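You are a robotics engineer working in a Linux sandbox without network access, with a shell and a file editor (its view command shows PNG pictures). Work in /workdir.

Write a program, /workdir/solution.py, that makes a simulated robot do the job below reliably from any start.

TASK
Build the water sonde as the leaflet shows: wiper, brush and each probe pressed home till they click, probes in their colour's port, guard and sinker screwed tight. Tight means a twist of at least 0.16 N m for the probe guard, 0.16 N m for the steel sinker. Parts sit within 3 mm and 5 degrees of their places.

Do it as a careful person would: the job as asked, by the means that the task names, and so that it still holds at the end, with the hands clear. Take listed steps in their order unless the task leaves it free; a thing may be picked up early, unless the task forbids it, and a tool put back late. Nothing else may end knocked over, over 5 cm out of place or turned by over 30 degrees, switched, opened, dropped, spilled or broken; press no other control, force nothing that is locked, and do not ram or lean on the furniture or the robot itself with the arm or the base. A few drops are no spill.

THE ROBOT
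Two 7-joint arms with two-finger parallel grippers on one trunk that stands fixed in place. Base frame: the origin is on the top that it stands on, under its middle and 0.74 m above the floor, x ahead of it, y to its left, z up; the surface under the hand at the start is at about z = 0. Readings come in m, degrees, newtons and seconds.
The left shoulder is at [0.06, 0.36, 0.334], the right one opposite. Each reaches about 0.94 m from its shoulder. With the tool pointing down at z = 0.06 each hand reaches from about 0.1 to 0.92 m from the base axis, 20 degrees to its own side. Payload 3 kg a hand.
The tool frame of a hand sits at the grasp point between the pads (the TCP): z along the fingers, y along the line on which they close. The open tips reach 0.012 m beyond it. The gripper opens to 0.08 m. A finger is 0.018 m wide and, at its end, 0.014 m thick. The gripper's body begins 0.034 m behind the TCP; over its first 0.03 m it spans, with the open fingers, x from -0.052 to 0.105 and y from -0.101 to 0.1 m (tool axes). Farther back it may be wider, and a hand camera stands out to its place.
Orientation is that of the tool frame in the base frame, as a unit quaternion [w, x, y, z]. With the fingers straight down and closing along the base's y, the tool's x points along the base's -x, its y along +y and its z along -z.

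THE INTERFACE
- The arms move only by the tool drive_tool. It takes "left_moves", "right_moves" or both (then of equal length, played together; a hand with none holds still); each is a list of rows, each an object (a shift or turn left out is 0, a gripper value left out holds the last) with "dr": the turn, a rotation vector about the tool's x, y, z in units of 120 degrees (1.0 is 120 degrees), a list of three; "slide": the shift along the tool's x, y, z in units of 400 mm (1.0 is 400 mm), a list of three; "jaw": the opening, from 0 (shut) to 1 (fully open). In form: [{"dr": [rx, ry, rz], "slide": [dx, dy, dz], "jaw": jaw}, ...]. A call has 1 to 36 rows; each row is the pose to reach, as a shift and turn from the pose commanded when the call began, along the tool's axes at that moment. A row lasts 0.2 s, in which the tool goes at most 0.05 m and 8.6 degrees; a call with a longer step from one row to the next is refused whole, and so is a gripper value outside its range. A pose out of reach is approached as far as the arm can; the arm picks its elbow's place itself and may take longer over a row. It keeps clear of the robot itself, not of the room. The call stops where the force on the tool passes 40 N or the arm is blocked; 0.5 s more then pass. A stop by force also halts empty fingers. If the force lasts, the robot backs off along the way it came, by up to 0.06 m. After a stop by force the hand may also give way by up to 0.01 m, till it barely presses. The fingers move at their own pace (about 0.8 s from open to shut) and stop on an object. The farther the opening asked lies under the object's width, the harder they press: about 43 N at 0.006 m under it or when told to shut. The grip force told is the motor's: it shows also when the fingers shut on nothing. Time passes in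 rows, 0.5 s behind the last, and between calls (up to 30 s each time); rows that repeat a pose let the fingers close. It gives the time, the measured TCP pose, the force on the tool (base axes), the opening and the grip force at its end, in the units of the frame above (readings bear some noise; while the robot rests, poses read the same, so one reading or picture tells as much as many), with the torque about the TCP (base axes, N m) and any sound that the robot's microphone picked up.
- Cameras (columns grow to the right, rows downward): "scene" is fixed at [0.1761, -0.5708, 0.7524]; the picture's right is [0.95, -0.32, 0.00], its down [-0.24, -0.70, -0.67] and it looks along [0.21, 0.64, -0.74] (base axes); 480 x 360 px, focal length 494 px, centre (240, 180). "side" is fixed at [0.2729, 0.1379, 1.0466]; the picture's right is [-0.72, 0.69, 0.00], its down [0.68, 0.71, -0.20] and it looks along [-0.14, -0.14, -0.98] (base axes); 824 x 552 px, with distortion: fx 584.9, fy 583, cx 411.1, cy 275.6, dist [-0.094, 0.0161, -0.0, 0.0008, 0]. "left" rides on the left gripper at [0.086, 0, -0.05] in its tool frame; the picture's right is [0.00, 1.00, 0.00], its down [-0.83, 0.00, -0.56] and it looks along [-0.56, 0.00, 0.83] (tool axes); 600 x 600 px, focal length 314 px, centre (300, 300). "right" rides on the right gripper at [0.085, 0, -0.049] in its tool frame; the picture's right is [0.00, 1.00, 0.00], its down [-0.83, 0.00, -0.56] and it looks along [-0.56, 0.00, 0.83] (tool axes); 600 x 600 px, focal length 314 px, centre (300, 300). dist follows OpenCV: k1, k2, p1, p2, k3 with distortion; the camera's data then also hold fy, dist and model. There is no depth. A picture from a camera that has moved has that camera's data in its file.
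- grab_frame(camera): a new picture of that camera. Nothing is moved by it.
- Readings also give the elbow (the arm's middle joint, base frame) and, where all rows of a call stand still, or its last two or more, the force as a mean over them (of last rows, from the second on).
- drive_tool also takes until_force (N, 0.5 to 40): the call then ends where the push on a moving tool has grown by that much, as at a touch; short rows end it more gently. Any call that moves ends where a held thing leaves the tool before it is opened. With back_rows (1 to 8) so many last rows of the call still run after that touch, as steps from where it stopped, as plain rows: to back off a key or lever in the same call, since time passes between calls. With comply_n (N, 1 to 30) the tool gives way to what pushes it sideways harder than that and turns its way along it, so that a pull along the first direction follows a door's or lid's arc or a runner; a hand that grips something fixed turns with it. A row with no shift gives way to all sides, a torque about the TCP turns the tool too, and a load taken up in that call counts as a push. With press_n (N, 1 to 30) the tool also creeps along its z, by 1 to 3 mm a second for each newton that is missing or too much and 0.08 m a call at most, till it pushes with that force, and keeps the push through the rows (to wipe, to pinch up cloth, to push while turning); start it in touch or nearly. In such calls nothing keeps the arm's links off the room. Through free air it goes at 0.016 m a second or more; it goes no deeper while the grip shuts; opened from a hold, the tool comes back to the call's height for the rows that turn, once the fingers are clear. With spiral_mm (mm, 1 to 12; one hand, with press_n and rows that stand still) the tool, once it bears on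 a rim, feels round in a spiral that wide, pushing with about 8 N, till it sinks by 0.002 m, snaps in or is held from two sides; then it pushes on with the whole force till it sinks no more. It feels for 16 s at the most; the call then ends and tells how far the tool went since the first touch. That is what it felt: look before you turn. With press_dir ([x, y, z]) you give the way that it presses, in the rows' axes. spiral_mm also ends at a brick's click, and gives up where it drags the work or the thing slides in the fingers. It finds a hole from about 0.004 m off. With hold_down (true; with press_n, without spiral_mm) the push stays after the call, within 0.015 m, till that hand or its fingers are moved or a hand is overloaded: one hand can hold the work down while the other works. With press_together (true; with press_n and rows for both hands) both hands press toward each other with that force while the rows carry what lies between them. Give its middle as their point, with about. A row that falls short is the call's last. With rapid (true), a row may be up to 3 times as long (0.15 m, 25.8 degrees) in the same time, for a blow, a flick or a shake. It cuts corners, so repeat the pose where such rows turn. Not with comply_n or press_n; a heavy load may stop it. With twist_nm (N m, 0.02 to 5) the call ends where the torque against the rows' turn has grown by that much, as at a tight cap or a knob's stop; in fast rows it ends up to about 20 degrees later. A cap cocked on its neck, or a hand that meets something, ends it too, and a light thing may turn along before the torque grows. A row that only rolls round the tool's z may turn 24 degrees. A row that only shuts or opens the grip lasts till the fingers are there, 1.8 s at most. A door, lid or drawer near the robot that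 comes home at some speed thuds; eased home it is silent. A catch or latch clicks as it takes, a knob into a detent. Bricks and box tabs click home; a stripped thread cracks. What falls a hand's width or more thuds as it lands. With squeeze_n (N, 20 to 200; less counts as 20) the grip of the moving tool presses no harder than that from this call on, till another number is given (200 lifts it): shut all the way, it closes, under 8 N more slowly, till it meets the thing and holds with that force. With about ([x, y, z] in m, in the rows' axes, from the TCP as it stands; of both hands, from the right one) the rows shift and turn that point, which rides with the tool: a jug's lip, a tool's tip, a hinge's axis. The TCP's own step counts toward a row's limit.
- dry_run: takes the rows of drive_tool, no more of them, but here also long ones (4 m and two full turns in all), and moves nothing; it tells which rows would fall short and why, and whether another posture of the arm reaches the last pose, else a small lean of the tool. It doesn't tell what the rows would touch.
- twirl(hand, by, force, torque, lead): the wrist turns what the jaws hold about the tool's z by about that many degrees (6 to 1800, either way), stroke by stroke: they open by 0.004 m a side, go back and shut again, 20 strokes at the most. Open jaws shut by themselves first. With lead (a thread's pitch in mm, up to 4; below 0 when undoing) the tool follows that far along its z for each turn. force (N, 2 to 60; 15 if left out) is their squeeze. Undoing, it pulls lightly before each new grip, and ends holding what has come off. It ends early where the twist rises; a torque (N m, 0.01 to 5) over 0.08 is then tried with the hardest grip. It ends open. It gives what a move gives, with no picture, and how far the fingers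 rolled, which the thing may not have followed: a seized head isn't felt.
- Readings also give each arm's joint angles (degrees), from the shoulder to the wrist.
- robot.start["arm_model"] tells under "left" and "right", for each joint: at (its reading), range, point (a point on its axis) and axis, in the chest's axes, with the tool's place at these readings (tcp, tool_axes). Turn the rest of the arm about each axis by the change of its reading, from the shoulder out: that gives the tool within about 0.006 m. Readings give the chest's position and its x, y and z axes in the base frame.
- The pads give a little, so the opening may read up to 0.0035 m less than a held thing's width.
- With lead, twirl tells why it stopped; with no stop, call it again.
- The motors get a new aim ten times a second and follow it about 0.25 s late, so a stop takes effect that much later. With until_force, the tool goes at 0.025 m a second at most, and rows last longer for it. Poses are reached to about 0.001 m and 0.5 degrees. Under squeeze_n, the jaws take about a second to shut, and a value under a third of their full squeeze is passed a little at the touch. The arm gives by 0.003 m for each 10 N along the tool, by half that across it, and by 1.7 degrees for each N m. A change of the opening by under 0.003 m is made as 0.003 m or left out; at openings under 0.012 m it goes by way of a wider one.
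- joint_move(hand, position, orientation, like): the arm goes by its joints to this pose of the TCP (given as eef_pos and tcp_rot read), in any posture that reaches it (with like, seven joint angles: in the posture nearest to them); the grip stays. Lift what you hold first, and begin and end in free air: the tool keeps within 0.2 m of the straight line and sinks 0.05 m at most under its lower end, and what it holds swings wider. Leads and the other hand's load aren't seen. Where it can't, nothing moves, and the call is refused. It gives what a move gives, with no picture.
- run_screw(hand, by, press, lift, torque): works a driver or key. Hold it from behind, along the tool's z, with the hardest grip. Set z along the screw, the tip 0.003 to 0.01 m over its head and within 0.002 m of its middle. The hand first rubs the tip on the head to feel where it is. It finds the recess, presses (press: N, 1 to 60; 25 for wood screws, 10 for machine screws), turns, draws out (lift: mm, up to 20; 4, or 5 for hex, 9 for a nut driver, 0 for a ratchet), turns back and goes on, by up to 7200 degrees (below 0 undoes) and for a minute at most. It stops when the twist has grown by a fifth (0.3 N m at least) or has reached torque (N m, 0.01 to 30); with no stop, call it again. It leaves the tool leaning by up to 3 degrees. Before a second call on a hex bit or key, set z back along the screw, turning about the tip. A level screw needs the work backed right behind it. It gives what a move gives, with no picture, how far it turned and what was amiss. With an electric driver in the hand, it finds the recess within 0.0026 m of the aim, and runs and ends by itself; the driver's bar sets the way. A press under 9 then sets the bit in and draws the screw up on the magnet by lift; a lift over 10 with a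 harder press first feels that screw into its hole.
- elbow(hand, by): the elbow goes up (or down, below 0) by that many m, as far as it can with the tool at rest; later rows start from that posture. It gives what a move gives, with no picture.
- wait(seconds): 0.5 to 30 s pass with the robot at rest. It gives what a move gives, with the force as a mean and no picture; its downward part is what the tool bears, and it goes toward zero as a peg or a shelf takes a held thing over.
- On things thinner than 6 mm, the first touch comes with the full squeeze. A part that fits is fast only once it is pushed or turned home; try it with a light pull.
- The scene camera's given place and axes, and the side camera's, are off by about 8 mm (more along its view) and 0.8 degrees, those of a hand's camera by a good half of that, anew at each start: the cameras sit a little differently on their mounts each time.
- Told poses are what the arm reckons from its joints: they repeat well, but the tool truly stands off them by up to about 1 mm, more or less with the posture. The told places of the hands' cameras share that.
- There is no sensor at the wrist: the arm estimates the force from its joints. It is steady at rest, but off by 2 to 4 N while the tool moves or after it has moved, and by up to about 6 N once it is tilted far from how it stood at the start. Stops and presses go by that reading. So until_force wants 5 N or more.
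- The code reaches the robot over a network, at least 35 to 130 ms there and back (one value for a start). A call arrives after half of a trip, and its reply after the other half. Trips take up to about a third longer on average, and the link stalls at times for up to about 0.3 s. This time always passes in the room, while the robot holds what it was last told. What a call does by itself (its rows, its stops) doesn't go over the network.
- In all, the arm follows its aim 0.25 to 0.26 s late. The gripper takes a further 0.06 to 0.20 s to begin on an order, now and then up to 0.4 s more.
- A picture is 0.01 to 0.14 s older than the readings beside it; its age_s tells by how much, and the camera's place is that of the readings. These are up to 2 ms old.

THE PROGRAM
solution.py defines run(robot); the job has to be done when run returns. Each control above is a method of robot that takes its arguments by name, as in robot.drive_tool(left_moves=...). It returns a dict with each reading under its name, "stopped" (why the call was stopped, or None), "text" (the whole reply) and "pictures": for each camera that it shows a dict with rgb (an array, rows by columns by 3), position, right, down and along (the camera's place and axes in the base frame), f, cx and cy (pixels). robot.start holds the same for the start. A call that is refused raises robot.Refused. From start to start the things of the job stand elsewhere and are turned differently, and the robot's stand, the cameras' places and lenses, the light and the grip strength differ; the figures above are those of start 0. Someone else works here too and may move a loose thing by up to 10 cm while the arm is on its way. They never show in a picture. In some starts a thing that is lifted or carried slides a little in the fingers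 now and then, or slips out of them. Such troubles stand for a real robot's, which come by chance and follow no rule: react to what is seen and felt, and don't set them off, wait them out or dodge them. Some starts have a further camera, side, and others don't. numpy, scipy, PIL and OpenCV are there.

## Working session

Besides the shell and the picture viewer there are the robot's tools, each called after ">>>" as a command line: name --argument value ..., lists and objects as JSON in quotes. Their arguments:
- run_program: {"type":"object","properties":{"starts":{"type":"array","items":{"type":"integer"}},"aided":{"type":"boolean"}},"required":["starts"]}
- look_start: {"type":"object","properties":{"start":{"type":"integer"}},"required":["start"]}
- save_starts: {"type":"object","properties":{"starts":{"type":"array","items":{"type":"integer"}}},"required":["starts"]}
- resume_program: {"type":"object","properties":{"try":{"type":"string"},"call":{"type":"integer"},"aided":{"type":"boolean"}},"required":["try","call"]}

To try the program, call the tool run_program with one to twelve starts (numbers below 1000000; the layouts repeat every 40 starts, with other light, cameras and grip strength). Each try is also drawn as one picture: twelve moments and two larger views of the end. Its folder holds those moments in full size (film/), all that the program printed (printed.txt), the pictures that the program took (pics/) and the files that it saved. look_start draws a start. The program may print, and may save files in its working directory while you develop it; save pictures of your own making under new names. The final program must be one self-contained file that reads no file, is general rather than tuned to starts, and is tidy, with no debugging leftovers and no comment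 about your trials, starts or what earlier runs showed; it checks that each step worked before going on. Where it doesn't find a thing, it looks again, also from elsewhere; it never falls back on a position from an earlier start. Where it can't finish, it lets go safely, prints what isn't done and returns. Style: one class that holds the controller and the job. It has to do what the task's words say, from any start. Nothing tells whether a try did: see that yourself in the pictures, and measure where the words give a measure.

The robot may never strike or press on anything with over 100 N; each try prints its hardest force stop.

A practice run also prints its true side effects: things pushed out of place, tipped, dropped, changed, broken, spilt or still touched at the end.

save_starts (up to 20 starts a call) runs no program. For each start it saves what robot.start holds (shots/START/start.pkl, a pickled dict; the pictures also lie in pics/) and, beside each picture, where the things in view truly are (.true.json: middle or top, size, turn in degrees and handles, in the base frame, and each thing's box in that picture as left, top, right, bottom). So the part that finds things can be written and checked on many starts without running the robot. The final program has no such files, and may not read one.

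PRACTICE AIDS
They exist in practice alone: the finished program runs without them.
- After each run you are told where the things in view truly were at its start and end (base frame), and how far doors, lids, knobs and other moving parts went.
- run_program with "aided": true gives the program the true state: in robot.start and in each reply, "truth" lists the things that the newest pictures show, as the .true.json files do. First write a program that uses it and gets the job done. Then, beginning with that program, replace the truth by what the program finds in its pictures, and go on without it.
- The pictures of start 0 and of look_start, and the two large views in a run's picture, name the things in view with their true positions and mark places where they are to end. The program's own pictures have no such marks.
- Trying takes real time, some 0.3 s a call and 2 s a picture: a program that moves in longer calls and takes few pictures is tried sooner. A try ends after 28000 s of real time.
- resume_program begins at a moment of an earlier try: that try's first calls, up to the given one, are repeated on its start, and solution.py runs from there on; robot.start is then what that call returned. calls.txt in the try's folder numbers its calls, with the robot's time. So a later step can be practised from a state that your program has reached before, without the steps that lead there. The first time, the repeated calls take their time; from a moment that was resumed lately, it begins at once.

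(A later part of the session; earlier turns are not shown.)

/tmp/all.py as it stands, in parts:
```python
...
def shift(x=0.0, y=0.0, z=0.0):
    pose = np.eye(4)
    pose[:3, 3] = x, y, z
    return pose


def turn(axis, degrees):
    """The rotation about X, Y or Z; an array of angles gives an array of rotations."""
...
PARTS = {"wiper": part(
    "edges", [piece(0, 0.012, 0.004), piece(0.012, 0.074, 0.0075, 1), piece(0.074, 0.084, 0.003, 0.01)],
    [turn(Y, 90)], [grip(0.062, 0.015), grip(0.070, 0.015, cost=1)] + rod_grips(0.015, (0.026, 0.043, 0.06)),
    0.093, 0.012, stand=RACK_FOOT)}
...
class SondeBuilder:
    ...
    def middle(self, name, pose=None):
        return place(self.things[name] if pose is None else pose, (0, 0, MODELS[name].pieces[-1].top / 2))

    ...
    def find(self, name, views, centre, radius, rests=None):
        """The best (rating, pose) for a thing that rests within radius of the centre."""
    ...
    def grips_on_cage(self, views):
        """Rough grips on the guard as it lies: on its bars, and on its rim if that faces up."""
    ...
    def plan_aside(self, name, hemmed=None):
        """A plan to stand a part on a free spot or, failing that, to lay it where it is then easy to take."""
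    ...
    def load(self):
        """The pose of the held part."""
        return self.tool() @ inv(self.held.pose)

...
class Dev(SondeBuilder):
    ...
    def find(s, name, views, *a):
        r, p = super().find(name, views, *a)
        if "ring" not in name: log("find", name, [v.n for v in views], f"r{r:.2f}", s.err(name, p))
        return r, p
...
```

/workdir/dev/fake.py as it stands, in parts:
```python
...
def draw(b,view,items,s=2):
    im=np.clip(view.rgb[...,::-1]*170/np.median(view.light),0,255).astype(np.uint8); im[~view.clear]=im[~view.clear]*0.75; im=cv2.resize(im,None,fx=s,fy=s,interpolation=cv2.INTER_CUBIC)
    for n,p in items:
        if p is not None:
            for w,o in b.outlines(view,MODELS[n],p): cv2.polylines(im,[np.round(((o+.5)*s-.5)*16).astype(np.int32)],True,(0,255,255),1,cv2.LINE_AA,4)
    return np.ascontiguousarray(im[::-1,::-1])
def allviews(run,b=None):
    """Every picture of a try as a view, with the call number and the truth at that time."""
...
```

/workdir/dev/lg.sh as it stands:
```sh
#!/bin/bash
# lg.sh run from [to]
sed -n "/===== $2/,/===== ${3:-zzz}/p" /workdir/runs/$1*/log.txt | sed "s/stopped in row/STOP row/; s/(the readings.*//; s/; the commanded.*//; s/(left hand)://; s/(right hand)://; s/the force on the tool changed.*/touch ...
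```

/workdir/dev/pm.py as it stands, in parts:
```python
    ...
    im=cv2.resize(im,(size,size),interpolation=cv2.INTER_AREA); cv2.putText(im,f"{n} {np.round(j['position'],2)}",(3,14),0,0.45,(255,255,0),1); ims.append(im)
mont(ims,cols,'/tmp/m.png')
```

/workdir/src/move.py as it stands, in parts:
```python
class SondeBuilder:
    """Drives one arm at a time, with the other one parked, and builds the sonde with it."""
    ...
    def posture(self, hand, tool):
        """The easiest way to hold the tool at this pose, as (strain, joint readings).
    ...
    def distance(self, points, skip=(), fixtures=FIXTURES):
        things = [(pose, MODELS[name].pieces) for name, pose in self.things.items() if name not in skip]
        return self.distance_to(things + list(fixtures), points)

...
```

>>> run_program --starts '[366,367,369,374,380,382,383,384,389,397,399,403]' --aided true

```text
start 366: the program ran to its end; ended at 610 s after 374 calls; force stops 0; side effects: none; picture: runs/062_start366/film.png
truly, at the start (base frame, m): wiper motor middle [0.259, 0.1, 0.052], turned -110.0 degrees; acidity probe middle [0.323, 0.13, 0.047], turned -110.0 degrees; conductivity probe middle [0.293, 0.194, 0.047], turned -110.0 degrees; oxygen probe middle [0.306, 0.083, 0.047], turned -110.0 degrees; turbidity probe middle [0.276, 0.147, 0.047], turned -110.0 degrees; nitrate probe middle [0.34, 0.177, 0.047], turned -110.0 degrees; wiper brush middle [0.323, -0.185, 0.008], turned 162.0 degrees; probe guard middle [0.223, -0.332, 0.043], turned -3.0 degrees; steel sinker middle [0.135, -0.025, 0.011], turned 33.0 degrees; leaflet middle [0.527, 0.017, 0.133], turned -99.0 degrees; bleed knob middle [0.34, 0.41, 0.01], turned -90.0 degrees; leaflet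 middle [0.554, 0.69, 0.133], turned -90.0 degrees; extraction cartridge middle [0.245, 0.391, 0.047], turned -90.0 degrees; extraction cartridge middle [0.245, 0.437, 0.047], turned -90.0 degrees; probe block middle [0.3, 0.138, 0.011], turned -110.0 degrees
truly, at the end (base frame, m): wiper motor middle [0.24, -0.05, 0.135], turned 149.0 degrees; acidity probe middle [0.211, -0.05, 0.13], turned 159.0 degrees; conductivity probe middle [0.231, -0.078, 0.13], turned -156.0 degrees; oxygen probe middle [0.264, -0.067, 0.13], turned 158.0 degrees; turbidity probe middle [0.264, -0.033, 0.13], turned -40.0 degrees; nitrate probe middle [0.231, -0.022, 0.13], turned -2.0 degrees; wiper brush middle [0.24, -0.05, 0.176], turned -91.0 degrees; probe guard middle [0.24, -0.05, 0.161], turned 4.0 degrees; steel sinker middle [0.24, -0.05, 0.225], turned 27.0 degrees; leaflet middle [0.554, 0.69, 0.133], turned -90.0 degrees
The sonde is built.
time 609.6

start 367: the program ran to its end; ended at 725 s after 425 calls; force stops 0; side effects: none; picture: runs/062_start367/film.png
truly, at the start (base frame, m): wiper motor middle [0.171, -0.014, 0.052], turned -67.0 degrees; acidity probe middle [0.198, 0.051, 0.047], turned -67.0 degrees; conductivity probe middle [0.133, 0.078, 0.047], turned -67.0 degrees; oxygen probe middle [0.217, 0.005, 0.047], turned -67.0 degrees; turbidity probe middle [0.152, 0.032, 0.047], turned -67.0 degrees; nitrate probe middle [0.179, 0.097, 0.047], turned -67.0 degrees; wiper brush middle [0.333, 0.088, 0.008], turned 81.0 degrees; probe guard middle [0.413, -0.393, 0.043], turned -99.0 degrees; steel sinker middle [0.199, -0.17, 0.011], turned 120.0 degrees; leaflet middle [0.577, -0.067, 0.133], turned -85.0 degrees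; extraction cartridge middle [0.295, 0.341, 0.047], turned -90.0 degrees; bleed knob middle [0.39, 0.36, 0.01], turned -90.0 degrees; extraction cartridge middle [0.295, 0.387, 0.047], turned -90.0 degrees
truly, at the end (base frame, m): wiper motor middle [0.29, -0.1, 0.135], turned 107.0 degrees; acidity probe middle [0.261, -0.1, 0.13], turned 152.0 degrees; conductivity probe middle [0.281, -0.128, 0.13], turned -71.0 degrees; oxygen probe middle [0.313, -0.117, 0.13], turned -52.0 degrees; turbidity probe middle [0.313, -0.083, 0.13], turned 136.0 degrees; nitrate probe middle [0.281, -0.073, 0.13], turned 129.0 degrees; wiper brush middle [0.29, -0.1, 0.176], turned 90.0 degrees; probe guard middle [0.29, -0.1, 0.161], turned 17.0 degrees; steel sinker middle [0.29, -0.1, 0.225], turned -93.0 degrees
Trouble with the wiper: it slipped out of the fingers
Trouble with the yellow probe: it slipped out of the fingers
The sonde is built.
time 725.3

start 369: the program ran to its end; ended at 639 s after 373 calls; force stops 1, the hardest at 40 N; side effects: none; picture: runs/062_start369/film.png
truly, at the start (base frame, m): wiper motor middle [0.269, -0.404, 0.052], turned -74.0 degrees; acidity probe middle [0.303, -0.342, 0.047], turned -74.0 degrees; conductivity probe middle [0.241, -0.308, 0.047], turned -74.0 degrees; oxygen probe middle [0.317, -0.39, 0.047], turned -74.0 degrees; turbidity probe middle [0.255, -0.356, 0.047], turned -74.0 degrees; nitrate probe middle [0.289, -0.294, 0.047], turned -74.0 degrees; wiper brush middle [0.383, -0.382, 0.008], turned -70.0 degrees; probe guard middle [0.403, -0.688, 0.043], turned -82.0 degrees; steel sinker middle [0.248, -0.694, 0.011], turned 115.0 degrees; leaflet middle [0.604, -0.55, 0.133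], turned -90.0 degrees; vacuum gauge middle [0.4, 0.0, 0.017], turned -90.0 degrees; leaflet middle [0.604, 0.19, 0.133], turned -90.0 degrees; bleed knob middle [0.39, -0.09, 0.01], turned -90.0 degrees; probe block middle [0.279, -0.349, 0.011], turned -74.0 degrees; extraction cartridge middle [0.295, -0.063, 0.047], turned -90.0 degrees; extraction cartridge middle [0.295, -0.017, 0.047], turned -90.0 degrees
truly, at the end (base frame, m): wiper motor middle [0.291, -0.55, 0.135], turned -108.0 degrees; acidity probe middle [0.261, -0.55, 0.13], turned -91.0 degrees; conductivity probe middle [0.281, -0.578, 0.13], turned 161.0 degrees; oxygen probe middle [0.313, -0.567, 0.13], turned -64.0 degrees; turbidity probe middle [0.313, -0.533, 0.13], turned -46.0 degrees; nitrate probe middle [0.281, -0.523, 0.13], turned -127.0 degrees; wiper brush middle [0.291, -0.55, 0.176], turned -90.0 degrees; probe guard middle [0.29, -0.55, 0.161], turned 29.0 degrees; steel sinker middle [0.29, -0.55, 0.225], turned 162.0 degrees; amber vial middle [0.345, 0.609, 0.042], turned -90.0 degrees; amber vial middle [0.345, 0.563, 0.042], turned -90.0 degrees
Trouble with the purple probe: its seat cannot be reached with this grasp
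The sonde is built.
time 638.7

start 374: the program ran to its end; ended at 559 s after 351 calls; force stops 0; side effects: none; picture: runs/062_start374/film.png
truly, at the start (base frame, m): wiper motor middle [0.301, -0.401, 0.052], turned -100.0 degrees; acidity probe middle [0.359, -0.361, 0.047], turned -100.0 degrees; conductivity probe middle [0.319, -0.303, 0.047], turned -100.0 degrees; oxygen probe middle [0.35, -0.41, 0.047], turned -100.0 degrees; turbidity probe middle [0.31, -0.352, 0.047], turned -100.0 degrees; nitrate probe middle [0.368, -0.312, 0.047], turned -100.0 degrees; wiper brush middle [0.433, -0.386, 0.008], turned 67.0 degrees; probe guard middle [0.231, -0.67, 0.043], turned 52.0 degrees; steel sinker middle [0.413, -0.667, 0.011], turned -64.0 degrees; leaflet middle [0.604, 0.19, 0.133], turned -90.0 degrees; leaflet middle [0.605, -0.519, 0.133], turned -91.0 degrees; vacuum gauge middle [0.4, 0.0, 0.017], turned -90.0 degrees; bleed knob middle [0.39, -0.09, 0.01], turned -90.0 degrees; extraction cartridge middle [0.295, -0.017, 0.047], turned -90.0 degrees; extraction cartridge middle [0.295, -0.063, 0.047], turned -90.0 degrees; extraction cartridge middle [0.295, 0.029, 0.047], turned -90.0 degrees
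truly, at the end (base frame, m): wiper motor middle [0.29, -0.55, 0.135], turned -91.0 degrees; acidity probe middle [0.261, -0.55, 0.13], turned -164.0 degrees; conductivity probe middle [0.281, -0.576, 0.131], turned 151.0 degrees; oxygen probe middle [0.313, -0.567, 0.13], turned -83.0 degrees; turbidity probe middle [0.313, -0.533, 0.13], turned -47.0 degrees; nitrate probe middle [0.281, -0.523, 0.13], turned 133.0 degrees; wiper brush middle [0.291, -0.55, 0.176], turned 90.0 degrees; probe guard middle [0.29, -0.55, 0.161], turned -68.0 degrees; steel sinker middle [0.29, -0.55, 0.225], turned -83.0 degrees; amber vial middle [0.345, 0.609, 0.042], turned -90.0 degrees
The sonde is built.
time 559.0

start 380: the program ran to its end; ended at 605 s after 352 calls; force stops 0; side effects: none; picture: runs/062_start380/film.png
truly, at the start (base frame, m): wiper motor middle [0.241, 0.125, 0.052], turned -126.0 degrees; acidity probe middle [0.311, 0.137, 0.047], turned -126.0 degrees; conductivity probe middle [0.3, 0.206, 0.047], turned -126.0 degrees; oxygen probe middle [0.282, 0.096, 0.047], turned -126.0 degrees; turbidity probe middle [0.271, 0.166, 0.047], turned -126.0 degrees; nitrate probe middle [0.34, 0.177, 0.047], turned -126.0 degrees; wiper brush middle [0.397, -0.261, 0.008], turned -26.0 degrees; probe guard middle [0.571, -0.336, 0.043], turned 142.0 degrees; steel sinker middle [0.292, -0.229, 0.011], turned 87.0 degrees; leaflet middle [0.561, 0.007, 0.133], turned -83.0 degrees; bleed knob middle [0.39, 0.36, 0.01], turned -90.0 degrees; vacuum gauge middle [0.4, 0.45, 0.017], turned -90.0 degrees; extraction cartridge middle [0.295, 0.341, 0.047], turned -90.0 degrees; probe block middle [0.291, 0.151, 0.011], turned -126.0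 degrees
truly, at the end (base frame, m): wiper motor middle [0.29, -0.1, 0.135], turned 80.0 degrees; acidity probe middle [0.261, -0.1, 0.13], turned 161.0 degrees; conductivity probe middle [0.281, -0.128, 0.13], turned -163.0 degrees; oxygen probe middle [0.314, -0.117, 0.13], turned -29.0 degrees; turbidity probe middle [0.313, -0.083, 0.13], turned -46.0 degrees; nitrate probe middle [0.281, -0.073, 0.13], turned -150.0 degrees; wiper brush middle [0.29, -0.1, 0.176], turned 90.0 degrees; probe guard middle [0.29, -0.1, 0.161], turned -52.0 degrees; steel sinker middle [0.29, -0.1, 0.225], turned 99.0 degrees
The sonde is built.
time 604.6

start 382: the program ran to its end; ended at 646 s after 384 calls; force stops 0; side effects: none; picture: runs/062_start382/film.png
truly, at the start (base frame, m): wiper motor middle [0.377, 0.077, 0.052], turned -93.0 degrees; acidity probe middle [0.429, 0.124, 0.047], turned -93.0 degrees; conductivity probe middle [0.382, 0.177, 0.047], turned -93.0 degrees; oxygen probe middle [0.426, 0.074, 0.047], turned -93.0 degrees; turbidity probe middle [0.379, 0.127, 0.047], turned -93.0 degrees; nitrate probe middle [0.432, 0.174, 0.047], turned -93.0 degrees; wiper brush middle [0.208, -0.013, 0.008], turned 107.0 degrees; probe guard middle [0.394, -0.123, 0.043], turned -1.0 degrees; steel sinker middle [0.231, -0.128, 0.011], turned 1.0 degrees; leaflet middle [0.604, -0.038, 0.133], turned -91.0 degrees; bleed knob middle [0.39, 0.46, 0.01], turned -90.0 degrees; probe block middle [0.404, 0.126, 0.011], turned -93.0 degrees; extraction cartridge middle [0.295, 0.441, 0.047], turned -90.0 degrees; vacuum gauge middle [0.4, 0.55, 0.017], turned -90.0 degrees; extraction cartridge middle [0.295, 0.487, 0.047], turned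 -90.0 degrees; extraction cartridge middle [0.295, 0.533, 0.047], turned -90.0 degrees
truly, at the end (base frame, m): wiper motor middle [0.29, 0.0, 0.135], turned -103.0 degrees; acidity probe middle [0.26, 0.0, 0.13], turned 156.0 degrees; conductivity probe middle [0.281, -0.028, 0.13], turned -157.0 degrees; oxygen probe middle [0.313, -0.017, 0.13], turned 158.0 degrees; turbidity probe middle [0.313, 0.017, 0.13], turned 140.0 degrees; nitrate probe middle [0.281, 0.028, 0.13], turned 134.0 degrees; wiper brush middle [0.291, 0.0, 0.176], turned -90.0 degrees; probe guard middle [0.29, 0.0, 0.161], turned 88.0 degrees; steel sinker middle [0.29, 0.0, 0.225], turned -166.0 degrees
Trouble with the brush: it is not where it was
The sonde is built.
time 645.7

start 383: the program ran to its end; ended at 998 s after 603 calls; force stops 0; side effects: none; picture: runs/062_start383/film.png
truly, at the start (base frame, m): wiper motor middle [0.252, 0.1, 0.052], turned -69.0 degrees; acidity probe middle [0.281, 0.164, 0.047], turned -69.0 degrees; conductivity probe middle [0.216, 0.193, 0.047], turned -69.0 degrees; oxygen probe middle [0.298, 0.117, 0.047], turned -69.0 degrees; turbidity probe middle [0.234, 0.146, 0.047], turned -69.0 degrees; nitrate probe middle [0.263, 0.211, 0.047], turned -69.0 degrees; wiper brush middle [0.352, -0.053, 0.008], turned 61.0 degrees; probe guard middle [0.111, -0.169, 0.043], turned 135.0 degrees; steel sinker middle [0.361, -0.181, 0.011], turned 40.0 degrees; leaflet middle [0.549, 0.018, 0.133], turned -92.0 degrees; probe block middle [0.257, 0.155, 0.011], turned -69.0 degrees; bleed knob middle [0.34, 0.41, 0.01], turned -90.0 degrees; extraction cartridge middle [0.245, 0.391, 0.047], turned -90.0 degrees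; extraction cartridge middle [0.245, 0.437, 0.047], turned -90.0 degrees; vacuum gauge middle [0.35, 0.5, 0.017], turned -90.0 degrees
truly, at the end (base frame, m): wiper motor middle [0.24, -0.05, 0.135], turned 103.0 degrees; acidity probe middle [0.211, -0.05, 0.13], turned 168.0 degrees; conductivity probe middle [0.231, -0.077, 0.13], turned -149.0 degrees; oxygen probe middle [0.264, -0.067, 0.13], turned -27.0 degrees; turbidity probe middle [0.264, -0.033, 0.13], turned -44.0 degrees; nitrate probe middle [0.231, -0.023, 0.13], turned 38.0 degrees; wiper brush middle [0.24, -0.05, 0.176], turned 90.0 degrees; probe guard middle [0.011, -0.135, 0.043], turned 145.0 degrees; steel sinker middle [0.361, -0.181, 0.011], turned 40.0 degrees; leaflet middle [0.554, 0.69, 0.133], turned -90.0 degrees
Trouble with the brush: a pose is out of reach
Trouble with the guard: a pose is out of reach
Trouble with the guard: it slipped out of the fingers
Trouble with the guard: it is not found
Trouble with the guard: it is not found
Trouble with the guard: it is not found
Trouble with the guard: it is not found
Trouble with the guard: it is not found
Trouble with the guard: it is not found
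Trouble with the guard: it is not found
Trouble with the guard: it is not found
Stopped (guard: it is not found). Not built in: guard, sinker
time 997.7

start 384: the program ran to its end; ended at 642 s after 369 calls; force stops 0; side effects: none; picture: runs/062_start384/film.png
truly, at the start (base frame, m): wiper motor middle [0.305, 0.205, 0.052], turned -81.0 degrees; acidity probe middle [0.346, 0.263, 0.047], turned -81.0 degrees; conductivity probe middle [0.289, 0.304, 0.047], turned -81.0 degrees; oxygen probe middle [0.355, 0.213, 0.047], turned -81.0 degrees; turbidity probe middle [0.297, 0.255, 0.047], turned -81.0 degrees; nitrate probe middle [0.338, 0.312, 0.047], turned -81.0 degrees; wiper brush middle [0.52, -0.253, 0.008], turned 133.0 degrees; probe guard middle [0.193, 0.096, 0.043], turned 92.0 degrees; steel sinker middle [0.31, -0.096, 0.011], turned 133.0 degrees; leaflet middle [0.548, 0.103, 0.133], turned -104.0 degrees; probe block middle [0.322, 0.259, 0.011], turned -81.0 degrees; extraction cartridge middle [0.295, 0.441, 0.047], turned -90.0 degrees; bleed knob middle [0.39, 0.46, 0.01], turned -90.0 degrees; extraction cartridge middle [0.295, 0.487, 0.047], turned -90.0 degrees; flow valve middle [0.245, 0.441, 0.025], turned -90.0 degrees; extraction cartridge middle [0.295, 0.533, 0.047], turned -90.0 degrees
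truly, at the end (base frame, m): wiper motor middle [0.29, 0.0, 0.135], turned 0.0 degrees; acidity probe middle [0.261, 0.0, 0.13], turned -28.0 degrees; conductivity probe middle [0.281, -0.028, 0.13], turned -75.0 degrees; oxygen probe middle [0.314, -0.017, 0.13], turned -31.0 degrees; turbidity probe middle [0.314, 0.017, 0.13], turned 133.0 degrees; nitrate probe middle [0.281, 0.027, 0.13], turned -44.0 degrees; wiper brush middle [0.29, 0.001, 0.176], turned 90.0 degrees; probe guard middle [0.29, 0.0, 0.161], turned 165.0 degrees; steel sinker middle [0.29, 0.0, 0.225], turned 152.0 degrees; leaflet middle [0.604, 0.74, 0.133], turned -90.0 degrees
Trouble with the guard: the fingers missed it
The sonde is built.
time 641.7

start 389: the program ran to its end; ended at 688 s after 399 calls; force stops 0; side effects: none; picture: runs/062_start389/film.png
truly, at the start (base frame, m): wiper motor middle [0.223, 0.043, 0.052], turned -122.0 degrees; acidity probe middle [0.292, 0.06, 0.047], turned -122.0 degrees; conductivity probe middle [0.275, 0.129, 0.047], turned -122.0 degrees; oxygen probe middle [0.265, 0.017, 0.047], turned -122.0 degrees; turbidity probe middle [0.249, 0.086, 0.047], turned -122.0 degrees; nitrate probe middle [0.318, 0.102, 0.047], turned -122.0 degrees; wiper brush middle [0.395, -0.026, 0.008], turned -74.0 degrees; probe guard middle [0.296, -0.352, 0.043], turned -57.0 degrees; steel sinker middle [0.127, -0.088, 0.011], turned -85.0 degrees; leaflet middle [0.523, -0.043, 0.133], turned -90.0 degrees; bleed knob middle [0.39, 0.36, 0.01], turned -90.0 degrees; extraction cartridge middle [0.295, 0.341, 0.047], turned -90.0 degrees; vacuum gauge middle [0.4, 0.45, 0.017], turned -90.0 degrees
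truly, at the end (base frame, m): wiper motor middle [0.29, -0.1, 0.135], turned -175.0 degrees; acidity probe middle [0.261, -0.1, 0.13], turned -14.0 degrees; conductivity probe middle [0.281, -0.128, 0.13], turned -157.0 degrees; oxygen probe middle [0.313, -0.117, 0.13], turned -23.0 degrees; turbidity probe middle [0.313, -0.083, 0.13], turned 138.0 degrees; nitrate probe middle [0.281, -0.072, 0.13], turned 164.0 degrees; wiper brush middle [0.29, -0.1, 0.176], turned -90.0 degrees; probe guard middle [0.29, -0.1, 0.161], turned 52.0 degrees; steel sinker middle [0.29, -0.1, 0.225], turned 69.0 degrees; leaflet middle [0.524, -0.042, 0.133], turned -90.0 degrees
The sonde is built.
time 687.7

start 397: the program ran to its end; ended at 641 s after 405 calls; force stops 0; side effects: none; picture: runs/062_start397/film.png
truly, at the start (base frame, m): wiper motor middle [0.279, 0.132, 0.052], turned -117.0 degrees; acidity probe middle [0.346, 0.154, 0.047], turned -117.0 degrees; conductivity probe middle [0.324, 0.221, 0.047], turned -117.0 degrees; oxygen probe middle [0.324, 0.11, 0.047], turned -117.0 degrees; turbidity probe middle [0.302, 0.177, 0.047], turned -117.0 degrees; nitrate probe middle [0.369, 0.199, 0.047], turned -117.0 degrees; wiper brush middle [0.391, -0.09, 0.008], turned 144.0 degrees; probe guard middle [0.203, -0.124, 0.043], turned 144.0 degrees; steel sinker middle [0.322, -0.217, 0.011], turned -80.0 degrees; leaflet middle [0.579, 0.009, 0.133], turned -86.0 degrees; probe block middle [0.324, 0.166, 0.011], turned -117.0 degrees; extraction cartridge middle [0.295, 0.441, 0.047], turned -90.0 degrees; bleed knob middle [0.39, 0.46, 0.01], turned -90.0 degrees; extraction cartridge middle [0.295, 0.487, 0.047], turned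 -90.0 degrees; flow valve middle [0.245, 0.441, 0.025], turned -90.0 degrees
truly, at the end (base frame, m): wiper motor middle [0.29, 0.0, 0.135], turned -107.0 degrees; acidity probe middle [0.261, 0.0, 0.13], turned 163.0 degrees; conductivity probe middle [0.281, -0.028, 0.13], turned 19.0 degrees; oxygen probe middle [0.314, -0.017, 0.13], turned 145.0 degrees; turbidity probe middle [0.314, 0.017, 0.13], turned -44.0 degrees; nitrate probe middle [0.281, 0.027, 0.13], turned -10.0 degrees; wiper brush middle [0.29, 0.0, 0.176], turned 90.0 degrees; probe guard middle [0.29, 0.0, 0.161], turned 11.0 degrees; steel sinker middle [0.29, 0.0, 0.225], turned 58.0 degrees
The sonde is built.
time 640.9

start 399: the program ran to its end; ended at 618 s after 359 calls; force stops 0; side effects: none; picture: runs/062_start399/film.png
truly, at the start (base frame, m): wiper motor middle [0.163, 0.103, 0.052], turned -73.0 degrees; acidity probe middle [0.196, 0.165, 0.047], turned -73.0 degrees; conductivity probe middle [0.134, 0.198, 0.047], turned -73.0 degrees; oxygen probe middle [0.211, 0.117, 0.047], turned -73.0 degrees; turbidity probe middle [0.149, 0.151, 0.047], turned -73.0 degrees; nitrate probe middle [0.182, 0.213, 0.047], turned -73.0 degrees; wiper brush middle [0.394, 0.117, 0.008], turned -108.0 degrees; probe guard middle [0.264, -0.183, 0.043], turned 58.0 degrees; steel sinker middle [0.371, -0.345, 0.011], turned 135.0 degrees; leaflet middle [0.588, 0.025, 0.133], turned -92.0 degrees; extraction cartridge middle [0.295, 0.441, 0.047], turned -90.0 degrees; bleed knob middle [0.39, 0.46, 0.01], turned -90.0 degrees; extraction cartridge middle [0.295, 0.487, 0.047], turned -90.0 degrees; vacuum gauge middle [0.4, 0.55, 0.017], turned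 -90.0 degrees; flow valve middle [0.245, 0.441, 0.025], turned -90.0 degrees; extraction cartridge middle [0.295, 0.533, 0.047], turned -90.0 degrees
truly, at the end (base frame, m): wiper motor middle [0.29, 0.0, 0.135], turned 179.0 degrees; acidity probe middle [0.26, 0.0, 0.13], turned 162.0 degrees; conductivity probe middle [0.281, -0.028, 0.13], turned -150.0 degrees; oxygen probe middle [0.313, -0.017, 0.13], turned 161.0 degrees; turbidity probe middle [0.313, 0.017, 0.13], turned -21.0 degrees; nitrate probe middle [0.281, 0.027, 0.13], turned -81.0 degrees; wiper brush middle [0.29, 0.0, 0.176], turned -91.0 degrees; probe guard middle [0.29, 0.0, 0.161], turned 80.0 degrees; steel sinker middle [0.29, 0.0, 0.225], turned 53.0 degrees; leaflet middle [0.604, 0.74, 0.133], turned -90.0 degrees
The sonde is built.
time 618.0

start 403: the program ran to its end; ended at 614 s after 360 calls; force stops 0; side effects: none; picture: runs/062_start403/film.png
truly, at the start (base frame, m): wiper motor middle [0.285, 0.105, 0.052], turned -56.0 degrees; acidity probe middle [0.298, 0.174, 0.047], turned -56.0 degrees; conductivity probe middle [0.229, 0.187, 0.047], turned -56.0 degrees; oxygen probe middle [0.327, 0.133, 0.047], turned -56.0 degrees; turbidity probe middle [0.257, 0.146, 0.047], turned -56.0 degrees; nitrate probe middle [0.27, 0.216, 0.047], turned -56.0 degrees; wiper brush middle [0.411, -0.022, 0.008], turned 171.0 degrees; probe guard middle [0.31, -0.117, 0.043], turned 71.0 degrees; steel sinker middle [0.418, -0.256, 0.011], turned -75.0 degrees; leaflet middle [0.605, -0.03, 0.133], turned -88.0 degrees; bleed knob middle [0.39, 0.46, 0.01], turned -90.0 degrees
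truly, at the end (base frame, m): wiper motor middle [0.29, 0.0, 0.135], turned 161.0 degrees; acidity probe middle [0.261, 0.0, 0.13], turned 170.0 degrees; conductivity probe middle [0.281, -0.027, 0.13], turned 35.0 degrees; oxygen probe middle [0.313, -0.017, 0.13], turned 172.0 degrees; turbidity probe middle [0.313, 0.017, 0.13], turned 132.0 degrees; nitrate probe middle [0.281, 0.028, 0.13], turned -84.0 degrees; wiper brush middle [0.29, 0.001, 0.176], turned 90.0 degrees; probe guard middle [0.29, 0.0, 0.161], turned 154.0 degrees; steel sinker middle [0.29, 0.0, 0.225], turned -50.0 degrees; leaflet middle [0.604, 0.74, 0.133], turned -90.0 degrees
The sonde is built.
time 614.3
```

```bash
cd /workdir; W=200 dev/lg.sh 062_start383 guard | head -62; grep -c leant runs/062*/log.txt | grep -v ":0"; cat dev/fin.py | head -20
```

```text
===== guard after call 188
plan sinker 0 right tilt -12 w 0.042 skew 0 cost 3.0 14.1s
  #190 t341.4 r 14  p[0.2324 -0.0640 0.3301] F[2 -3 -0] Tz-0.25 g0.0799 q[24 -21 36 135 3 91 -21]
  #193 t343.2 r 5  p[0.2195 -0.0178 0.3296] F[-0 -5 -0] Tz-0.03 g0.0799 q[24 -14 41 128 2 92 -14]
find guard [191, 194] r0.69 err[-0.0 0.6 -0.9] yaw 52.2 true 135.0 tilt 90
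note guard [ 0.0708 -0.2202  0.0421] err[-0.0 0.6 -0.9] yaw 52.2 true 135.0 tilt 90
plan guard 0 None 0.0s
plan guard 3 right tilt 80 w 0.0315 skew 0 cost 11.7 1.0s
  #195 t346.5 r 3  p[0.2303 -0.0177 0.4505] F[-0 -3 -1] Tz0.03 g0.0799 q[23 -16 38 112 1 109 -18]
  #196 t350.2 r JM  p[0.2342 -0.0451 0.4503] F[1 -1 -0] Tz-0.20 g0.0799 q[-46 55 132 126 -30 103 46]
  #197 dry right hand would fall short: row 26 (row 26: the arm would meet the robots body; short by 0.09 m and 0.0 degrees; another posture of the arm reaches the last pose)
  #198 dry right hand would fall short: row 26 (row 26: the arm would meet the robots body; short by 0.09 m and 0.0 degrees; another posture of the arm reaches the last pose)
RECOVER
plan sinker 0 right tilt -12 w 0.042 skew 0 cost 3.0 5.7s
  #199 t358.0 r JM {by: 0.08802146733370908} p[0.2339 -0.0450 0.4497] F[2 -2 3] Tz-0.12 g0.0799 q[-97 31 162 129 -6 91 17]
  #200 t358.8 r 1  p[0.2341 -0.0451 0.4500] F[1 -2 1] Tz-0.09 g0.0799 q[-96 31 161 129 -7 91 17]
  #201 t364.0 r JM  p[0.2316 -0.0645 0.4503] F[-0 -1 1] Tz0.05 g0.0799 q[44 -20 16 120 -3 109 -17]
  #203 t365.9 r 6  p[0.2318 -0.0642 0.3298] F[1 -2 3] Tz0.02 g0.0799 q[44 -18 18 135 -2 91 -15]
  #206 t367.8 r 5  p[0.2200 -0.0171 0.3301] F[0 -4 1] Tz-0.07 g0.0799 q[45 -11 20 128 -1 92 -10]
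find guard [204, 207] r0.69 err[0.4 0.9 -0.9] yaw 52.3 true 135.0 tilt 90
note guard [ 0.0713 -0.2199  0.0421] err[0.4 0.9 -0.9] yaw 52.3 true 135.0 tilt 90
plan guard 0 None 0.0s
plan guard 3 right tilt 55 w 0.0125 skew 0 cost 12.7 1.9s
plan guard 9 left tilt -92 w 0.0125 skew 0 cost 8.1 1.9s
  #208 t374.9 r 3  p[0.2306 -0.0172 0.4503] F[-0 -3 -2] Tz0.00 g0.0799 q[44 -13 20 112 -2 109 -13]
  #209 t378.0 r JM  p[0.4129 -0.6774 0.4676] F[0 0 -1] Tz0.06 g0.0799 q[32 -38 -56 115 -31 86 -2]
  #210 t378.8 l 1  p[0.4136 0.6775 0.4501] F[2 1 2] Tz0.14 g0.0799 q[31 -37 -56 118 -31 84 -2]
  #211 t384.4 l JM  p[0.2534 -0.1132 0.4497] F[2 -1 1] Tz0.05 g0.0799 q[-15 52 114 107 -47 99 -24]
  #213 t387.6 l 10  p[0.1152 -0.1640 0.2304] F[1 -1 1] Tz0.07 g0.0288 q[4 53 91 124 -58 73 -5]
hover guard #214 r0.62 d [-0.7 -0.4  0. ] err[-0.5 0.5 -0.9] yaw 52.4 true 135.0 tilt 90
  #215 t389.0 l 3  p[0.1141 -0.1628 0.1302] F[1 -0 1] Tz0.04 g0.0288 q[11 57 77 126 -68 64 -1]
  #216 t390.8 l 6 {uf: 8} p[0.1149 -0.1637 0.1106] F[1 -1 0] Tz0.16 g0.0288 q[12 58 75 125 -70 63 0]
  #217 t392.9 l 8 {uf: 8} p[0.1143 -0.1635 0.0801] F[1 0 1] Tz0.14 g0.0288 q[14 60 71 125 -73 60 2]
  #218 t394.1 l 1  p[0.1143 -0.1635 0.0802] F[1 0 1] Tz0.15 g0.0125 q[14 60 71 125 -73 60 2]
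  #219 t395.4 l 2  p[0.1144 -0.1631 0.1299] F[1 -1 1] Tz-0.07 g0.0 q[10 57 77 126 -68 64 -0] STOP row 2  the held thing left the tool
RECOVER
note guard [ 0.0706 -0.2199  0.0918] err[35.6 10.0 48.8] yaw 52.4 true 144.0 tilt 91
  #220 t396.6 l 1  p[0.1144 -0.1631 0.1298] F[1 -1 1] Tz-0.07 g0.0199 q[11 57 77 126 -68 64 -0]
  #221 t397.8 l 3  p[0.1143 -0.1629 0.2296] F[1 -0 -2] Tz-0.04 g0.0199 q[4 53 91 124 -58 72 -4]
plan sinker 0 left tilt -12 w 0.042 skew 0 cost 3.3 7.0s
  #222 t406.2 l 7  p[0.2530 -0.1136 0.4511] F[0 1 -0] Tz-0.11 g0.0199 q[-14 52 114 107 -47 99 -24]
  #223 t410.1 l JM  p[0.2464 -0.0668 0.4500] F[2 -2 0] Tz-0.05 g0.0199 q[58 -9 9 109 -2 92 -18]
  #225 t412.8 l 7  p[0.2203 -0.1773 0.3304] F[2 1 -0] Tz-0.01 g0.0799 q[61 10 14 104 -5 80 -8]
  #228 t414.3 l 3  p[0.2211 -0.1597 0.3294] F[2 -1 -0] Tz0.13 g0.0799 q[60 6 14 110 -4 74 -9]
find guard [226, 229] r0.15 err[47.6 4.4 22.5] yaw 0.0 true 145.0 tilt 90
  #231 t418.6 l 6  p[0.2199 -0.1754 0.4304] F[-0 1 -1] Tz-0.07 g0.0799 q[60 8 15 92 -4 92 -9]
  #234 t420.0 l 3  p[0.2205 -0.1599 0.4305] F[1 -0 -0] Tz0.03 g0.0799 q[60 4 15 98 -3 89 -10]
find guard [232, 235] r0.14 err[261.3 227.0 22.5] yaw 0.0 true 145.0 tilt 90
  #237 t425.2 l 6  p[0.2196 -0.2603 0.4292] F[1 -1 0] Tz0.03 g0.0799 q[67 24 12 70 -4 97 5]
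  #240 t427.2 l 6  p[0.3215 -0.2085 0.4307] F[-0 -1 2] Tz0.00 g0.0799 q[58 18 10 79 -4 91 -6]
find guard [238, 241] r0.21 err[444.7 1.0 22.5] yaw 0.0 true 145.0 tilt 90
note guard [ 0.4557 -0.134   0.    ] err[444.7 1.0 22.5] yaw 0.0 true 145.0 tilt 90
  #243 t433.8 l 9  p[0.4127 -0.0983 0.2218] F[-0 -0 -0] Tz0.01 g0.0799 q[50 13 3 119 -1 48 13]
  #246 t437.4 l 14  p[0.4129 -0.1706 0.2227] F[-0 0 0] Tz0.12 g0.0799 q[63 22 -7 105 3 53 95]
  #249 t442.7 l 22  p[0.4818 -0.0889 0.2404] F[1 0 1] Tz0.02 g0.0799 q[36 17 12 110 -4 53 -64]
  #250 t443.9 l 3  p[0.4832 -0.0856 0.2216] F[1 0 1] Tz0.17 g0.0799 q[38 19 9 111 -4 51 -71]
find guard [244, 247, 251] r0.08 err[485.5 6.6 22.5] yaw 0.0 true 145.0 tilt 90
find guard [244, 247, 251] r0.09 err[486.6 -22.1 -0.9] yaw 100.7 true 145.0 tilt 90
find guard [244, 247, 251] r0.09 err[502.2 15.1 11.7] yaw -161.2 true 145.0 tilt 90
  #253 t451.9 l 13  p[0.2202 0.0523 0.4295] F[1 0 1] Tz0.03 g0.0799 q[41 -28 16 129 9 96 4]
  #256 t454.2 l 7  p[0.3428 0.1680 0.4303] F[2 -0 1] Tz-0.04 g0.0799 q[34 -28 2 130 -3 95 -13]
find guard [254, 257] r0.14 err[253.9 264.1 -0.9] yaw -158.9 true 145.0 tilt 90
from fake import *
# final truth of each run: worst tilt, worst offset from the ideal place, twist stops
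INV={v:k for k,v in TRUE.items()}
for d in sorted(glob.glob(f'/workdir/runs/{sys.argv[1]}*')):
    run=d.split('/')[-1]; rec=records(run); T={}; tw=[]
    for name,kw,r in rec:
        if isinstance(r,str): continue
        for t in r.get('truth') or []: T[t['name']]=t
        if 'twist_nm' in kw and r.get('stopped'):
            h='left' if 'left_moves' in kw else 'right'; tw.append(round(abs(r[h+'_wrist_torque'][2]),2))
    print(run,'tilts',[T[v]['tilt'] for v in TRUE.values() if v in T],'twists',tw)
```

```bash
cd /workdir && W=170 dev/lg.sh 062_start374 "red probe" "yellow probe" | tail -14; W=200 dev/lg.sh 062_start383 brush guard | head -24 | tail -20
```

```text
  #77 t129.9 r 4 {press_n: 12} p[0.2830 -0.5711 0.1696] F[-2 4 14] Tz0.16 g0.0138 q[-14 -19 -43 162 14 51 -136]
  #78 t130.6 r 1  p[0.2822 -0.5705 0.1747] F[-1 0 -3] Tz0.17 g0.0138 q[-15 -20 -42 162 13 52 -135]
  #79 t131.5 r 1  p[0.2821 -0.5741 0.1753] F[-0 3 -1] Tz0.03 g0.0138 q[-15 -20 -42 161 13 52 -135]
  #80 t132.7 r 7 {uf: 7} p[0.2825 -0.5740 0.1701] F[0 0 0] Tz0.27 g0.0138 q[-14 -19 -43 161 14 51 -136] STOP row 4  touch
  #81 t134.1 r 4 {press_n: 12} p[0.2823 -0.5740 0.1700] F[-0 2 13] Tz0.30 g0.0138 q[-14 -19 -43 161 14 51 -136]
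  #82 t135.0 r 1  p[0.2816 -0.5737 0.1747] F[0 1 -2] Tz0.21 g0.0138 q[-15 -20 -42 161 13 52 -135]
  #83 t135.7 r 1  p[0.2834 -0.5709 0.1759] F[-0 0 -2] Tz0.21 g0.0138 q[-15 -20 -42 162 12 52 -135]
  #84 t137.2 r 7 {uf: 7} p[0.2836 -0.5697 0.1655] F[1 -1 -3] Tz0.40 g0.0138 q[-14 -18 -43 162 14 50 -136] STOP row 5  touch
  #85 t139.3 r 8 {press_n: 30} p[0.2828 -0.5714 0.1581] F[-2 3 27] Tz0.32 g0.0138 q[-12 -17 -44 162 16 49 -138] heard: snap
  #86 t141.1 r 6 {press_n: 2} p[0.2830 -0.5713 0.1581] F[-3 -3 5] Tz0.31 g0.0138 q[-13 -17 -44 162 15 49 -138]
note red probe [ 0.2813 -0.5766  0.0926] err[-0.7 -0.7 -0.4] yaw 72.2 true 151.0 tilt 4
  #87 t142.8 r 1  p[0.2830 -0.5714 0.1581] F[-1 0 0] Tz0.27 g0.0216 q[-13 -17 -44 162 15 49 -138]
  #88 t143.8 r 2  p[0.2824 -0.5697 0.2068] F[0 -1 -1] Tz0.19 g0.0216 q[-18 -26 -39 161 8 57 -130]
===== yellow probe after call 88
note brush [ 0.3522 -0.054   0.    ] err[0.2 -1.0 -0.3] yaw 61.7 true 61.0 tilt 0
find sinker [155, 158] r0.63 err[-0.1 -0.8 0.0] yaw 0.0 true 40.0 tilt 0
note sinker [ 0.3609 -0.1818  0.    ] err[-0.1 -0.8 0.0] yaw 0.0 true 40.0 tilt 0
plan brush 0 right tilt 0 w 0.068 skew 0 cost 7.0 2.1s
  #159 t291.0 r 3  p[0.2876 0.0079 0.4498] F[1 -3 -1] Tz-0.02 g0.0799 q[33 -18 21 118 8 89 5]
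  #160 t294.4 r JM  p[0.3518 -0.0541 0.4501] F[-1 -1 1] Tz0.00 g0.0799 q[33 -25 11 127 5 78 -110]
  #162 t297.9 r 14  p[0.3536 -0.0530 0.0644] F[1 -2 2] Tz0.03 g0.0799 q[23 15 20 150 -19 16 -92]
  #164 t299.3 r 3  p[0.3518 -0.0544 0.0643] F[2 -3 0] Tz0.10 g0.0799 q[23 15 20 151 -19 16 -91]
RECOVER
  #165 t300.5 r 3  p[0.3516 -0.0547 0.1644] F[0 -2 -0] Tz-0.06 g0.0799 q[17 -4 30 152 4 32 -108]
  #167 t304.8 r 18  p[0.4179 -0.1171 0.3301] F[1 -1 -0] Tz0.00 g0.0799 q[4 -16 29 132 6 72 -17]
  #170 t307.2 r 8  p[0.2864 0.0085 0.3294] F[0 -4 -1] Tz-0.17 g0.0799 q[12 -19 42 132 14 73 -0]
find brush [168, 171] r0.83 err[0.1 -0.7 -0.3] yaw 61.3 true 61.0 tilt 0
note brush [ 0.3521 -0.0537  0.    ] err[0.1 -0.7 -0.3] yaw 61.3 true 61.0 tilt 0
find sinker [168, 171] r0.63 err[-0.2 -0.7 0.0] yaw 0.0 true 40.0 tilt 0
note sinker [ 0.3608 -0.1817  0.    ] err[-0.2 -0.7 0.0] yaw 0.0 true 40.0 tilt 0
plan brush 0 right tilt -35 w 0.068 skew 0 cost 7.9 0.6s
  #173 t312.2 r 14  p[0.3524 -0.0536 0.0662] F[5 -4 -1] Tz-0.13 g0.0799 q[6 22 30 140 32 42 36]
hover brush #174 r0.87 d [-0.8  0.6  0. ] err[-0.7 -0.2 -0.3] yaw 61.1 true 61.0 tilt 0
  #175 t313.9 r 5 {uf: 8} p[0.3518 -0.0535 0.0468] F[3 -2 -1] Tz-0.05 g0.0799 q[7 25 29 140 32 39 36]
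```

```bash
cd /workdir && /tmp/py /workdir/dev/fin.py 062 | cut -c1-90; W=150 dev/lg.sh 062_start374 "red probe" "yellow probe" | head -18; cat > /tmp/a.py <<'E'
from fake import *
b, V = allviews('062_start383')
b.__dict__.update(pickle.load(open('/workdir/runs/062_start383/state_188.pkl', 'rb')))
b.robot.truth = [v for v in V if v.n == 229][0].truth
def is_free(self, name, points, hollow=()):
    return (self.distance(points, (name, "rack", *hollow)) > 0) & (points[:, X] > -0.1) | name.endswith("ring")
SondeBuilder.is_free = is_free
b.hand = 'left'; b.things['guard'] = shift(0.0706, -0.2199, 0.0918) @ turn(Z, 52) @ turn(Y, 90)
views = [v for v in V if v.n in (226, 229)]
r, p = b.find('guard', views, b.middle('guard'), 0.13, PARTS['guard'].rests)
b.things['guard'] = p; b.cage_grips = b.grips_on_cage(views); print(p.round(3))
for k in (3, 6, 9):
    b.setbacks = k; q = b.plan_aside('guard')
    if q: print((p @ q.grasp.approach).round(3), b.posture(q.hand, p @ q.grasp.approach))
cv2.imwrite('/tmp/m.png', np.hstack([draw(b, v, [('guard', p)], 1) for v in views]))
E
/tmp/py /tmp/a.py
```

```text
062_start366 tilts [0, 0, 0, 0, 0, 0, 0, 0, 0] twists []
062_start367 tilts [0, 0, 0, 1, 0, 1, 0, 0, 0] twists []
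062_start369 tilts [1, 1, 0, 0, 0, 1, 1, 0, 0] twists []
062_start374 tilts [1, 2, 0, 0, 0, 1, 1, 0, 0] twists []
062_start380 tilts [1, 0, 1, 0, 1, 1, 1, 0, 0] twists []
062_start382 tilts [1, 0, 0, 0, 1, 0, 1, 0, 0] twists []
062_start383 tilts [0, 0, 0, 0, 1, 0, 0, 90, 0] twists []
062_start384 tilts [1, 0, 1, 1, 0, 0, 1, 0, 0] twists []
062_start389 tilts [0, 1, 0, 0, 1, 0, 0, 0, 0] twists []
062_start397 tilts [0, 0, 1, 0, 0, 0, 0, 0, 0] twists []
062_start399 tilts [0, 2, 0, 0, 1, 1, 0, 0, 0] twists []
062_start403 tilts [1, 0, 1, 0, 0, 0, 1, 0, 0] twists []
===== red probe after call 55
plan red probe 0 right tilt 35 w 0.014 skew 0 cost 6.7 23.7s
  #57 t99.8 r 22  p[0.3290 -0.3419 0.2262] F[1 -3 -0] Tz-0.22 g0.0297 q[14 -18 -12 152 -1 80 -146]
  #58 t101.9 r 8  p[0.3183 -0.3033 0.1256] F[1 -1 1] Tz0.16 g0.0297 q[22 -3 -13 157 5 61 -174]
hover red probe #59 r0.83 d [-1.3  0.3  0. ] err[-2.1 0.2 0.0] yaw 0.0 true -100.0 tilt 0
  #60 t103.6 r 5 {uf: 8} p[0.3174 -0.3029 0.1060] F[1 -2 1] Tz0.16 g0.0297 q[22 0 -12 157 6 57 -176]
  #61 t105.8 r 8 {uf: 8} p[0.3165 -0.3029 0.0757] F[1 -2 2] Tz0.11 g0.0297 q[22 6 -12 157 9 52 -178]
  #62 t106.9 r 1  p[0.3165 -0.3029 0.0758] F[0 -2 1] Tz0.06 g0.0138 q[22 7 -12 156 9 52 -178]
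  #63 t107.9 r 2  p[0.3163 -0.3031 0.1267] F[2 -2 -2] Tz-0.05 g0.0138 q[21 -3 -12 157 5 61 -175]
  #65 t113.6 r 22  p[0.2813 -0.5766 0.2666] F[-0 1 0] Tz0.30 g0.0138 q[-20 -30 -39 154 11 71 -129]
  #66 t115.0 r 4 {uf: 7} p[0.2810 -0.5772 0.2510] F[-1 0 0] Tz0.30 g0.0138 q[-19 -28 -40 155 12 69 -131]
  #67 t119.3 r 19 {uf: 7} p[0.2805 -0.5762 0.1788] F[-2 0 1] Tz0.37 g0.0138 q[-14 -17 -45 158 18 58 -140]
  #68 t120.8 r 7 {uf: 7} p[0.2803 -0.5775 0.1706] F[-1 0 2] Tz0.17 g0.0138 q[-13 -15 -46 158 19 57 -142] STOP row 4  touch
  #69 t122.1 r 4 {press_n: 12} p[0.2800 -0.5776 0.1706] F[-1 1 11] Tz0.11 g0.0138 q[-13 -15 -46 158 19 57 -142]
  #70 t122.9 r 1  p[0.2797 -0.5766 0.1820] F[-1 0 -1] Tz-0.05 g0.0138 q[-14 -17 -45 158 17 59 -140]
  #71 t123.6 r 1  p[0.2784 -0.5768 0.1826] F[0 0 -1] Tz0.09 g0.0138 q[-15 -18 -45 158 17 58 -140]
  #72 t125.2 r 7 {uf: 7} p[0.2784 -0.5768 0.1708] F[0 -1 1] Tz0.17 g0.0138 q[-13 -16 -46 158 19 57 -142] STOP row 5  touch
  #73 t126.1 r 2  p[0.2776 -0.5779 0.2508] F[-1 -0 -2] Tz0.00 g0.0138 q[-19 -29 -40 155 11 69 -130]
find guard [226, 229] r0.69 err[0.4 1.1 -0.9] yaw 54.4 true 145.0 tilt 90
[[ 0.    -0.813  0.582 -0.027]
 [ 0.     0.582  0.813 -0.187]
 [-1.     0.     0.     0.042]
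 [ 0.     0.     0.     1.   ]]
plan guard 3 left tilt -80 w 0.0315 skew 0 cost 14.8 1.0s
plan guard 9 left tilt -80 w 0.0315 skew 0 cost 9.6 0.8s
[[ 0.502  0.704 -0.502  0.042]
 [ 0.852 -0.504  0.145 -0.091]
 [-0.15  -0.5   -0.853  0.042]
 [ 0.     0.     0.     1.   ]] (np.float64(1.2582637286073637), array([ 60.4062,  26.6295,  23.6541, 135.5797,  31.4114,  37.1221, -68.    ]))
plan guard 3 left tilt -80 w 0.0315 skew 0 cost 14.8 0.9s
plan guard 9 left tilt -80 w 0.0315 skew 0 cost 9.6 0.8s
[[ 0.502  0.704 -0.502  0.042]
 [ 0.852 -0.504  0.145 -0.091]
 [-0.15  -0.5   -0.853  0.042]
 [ 0.     0.     0.     1.   ]] (np.float64(1.2582637286073637), array([ 60.4062,  26.6295,  23.6541, 135.5797,  31.4114,  37.1221, -68.    ]))
plan guard 3 left tilt -80 w 0.0315 skew 0 cost 14.8 0.9s
plan guard 9 left tilt -80 w 0.0315 skew 0 cost 9.6 0.8s
[[ 0.502  0.704 -0.502  0.042]
 [ 0.852 -0.504  0.145 -0.091]
 [-0.15  -0.5   -0.853  0.042]
 [ 0.     0.     0.     1.   ]] (np.float64(1.2582637286073637), array([ 60.4062,  26.6295,  23.6541, 135.5797,  31.4114,  37.1221, -68.    ]))
```

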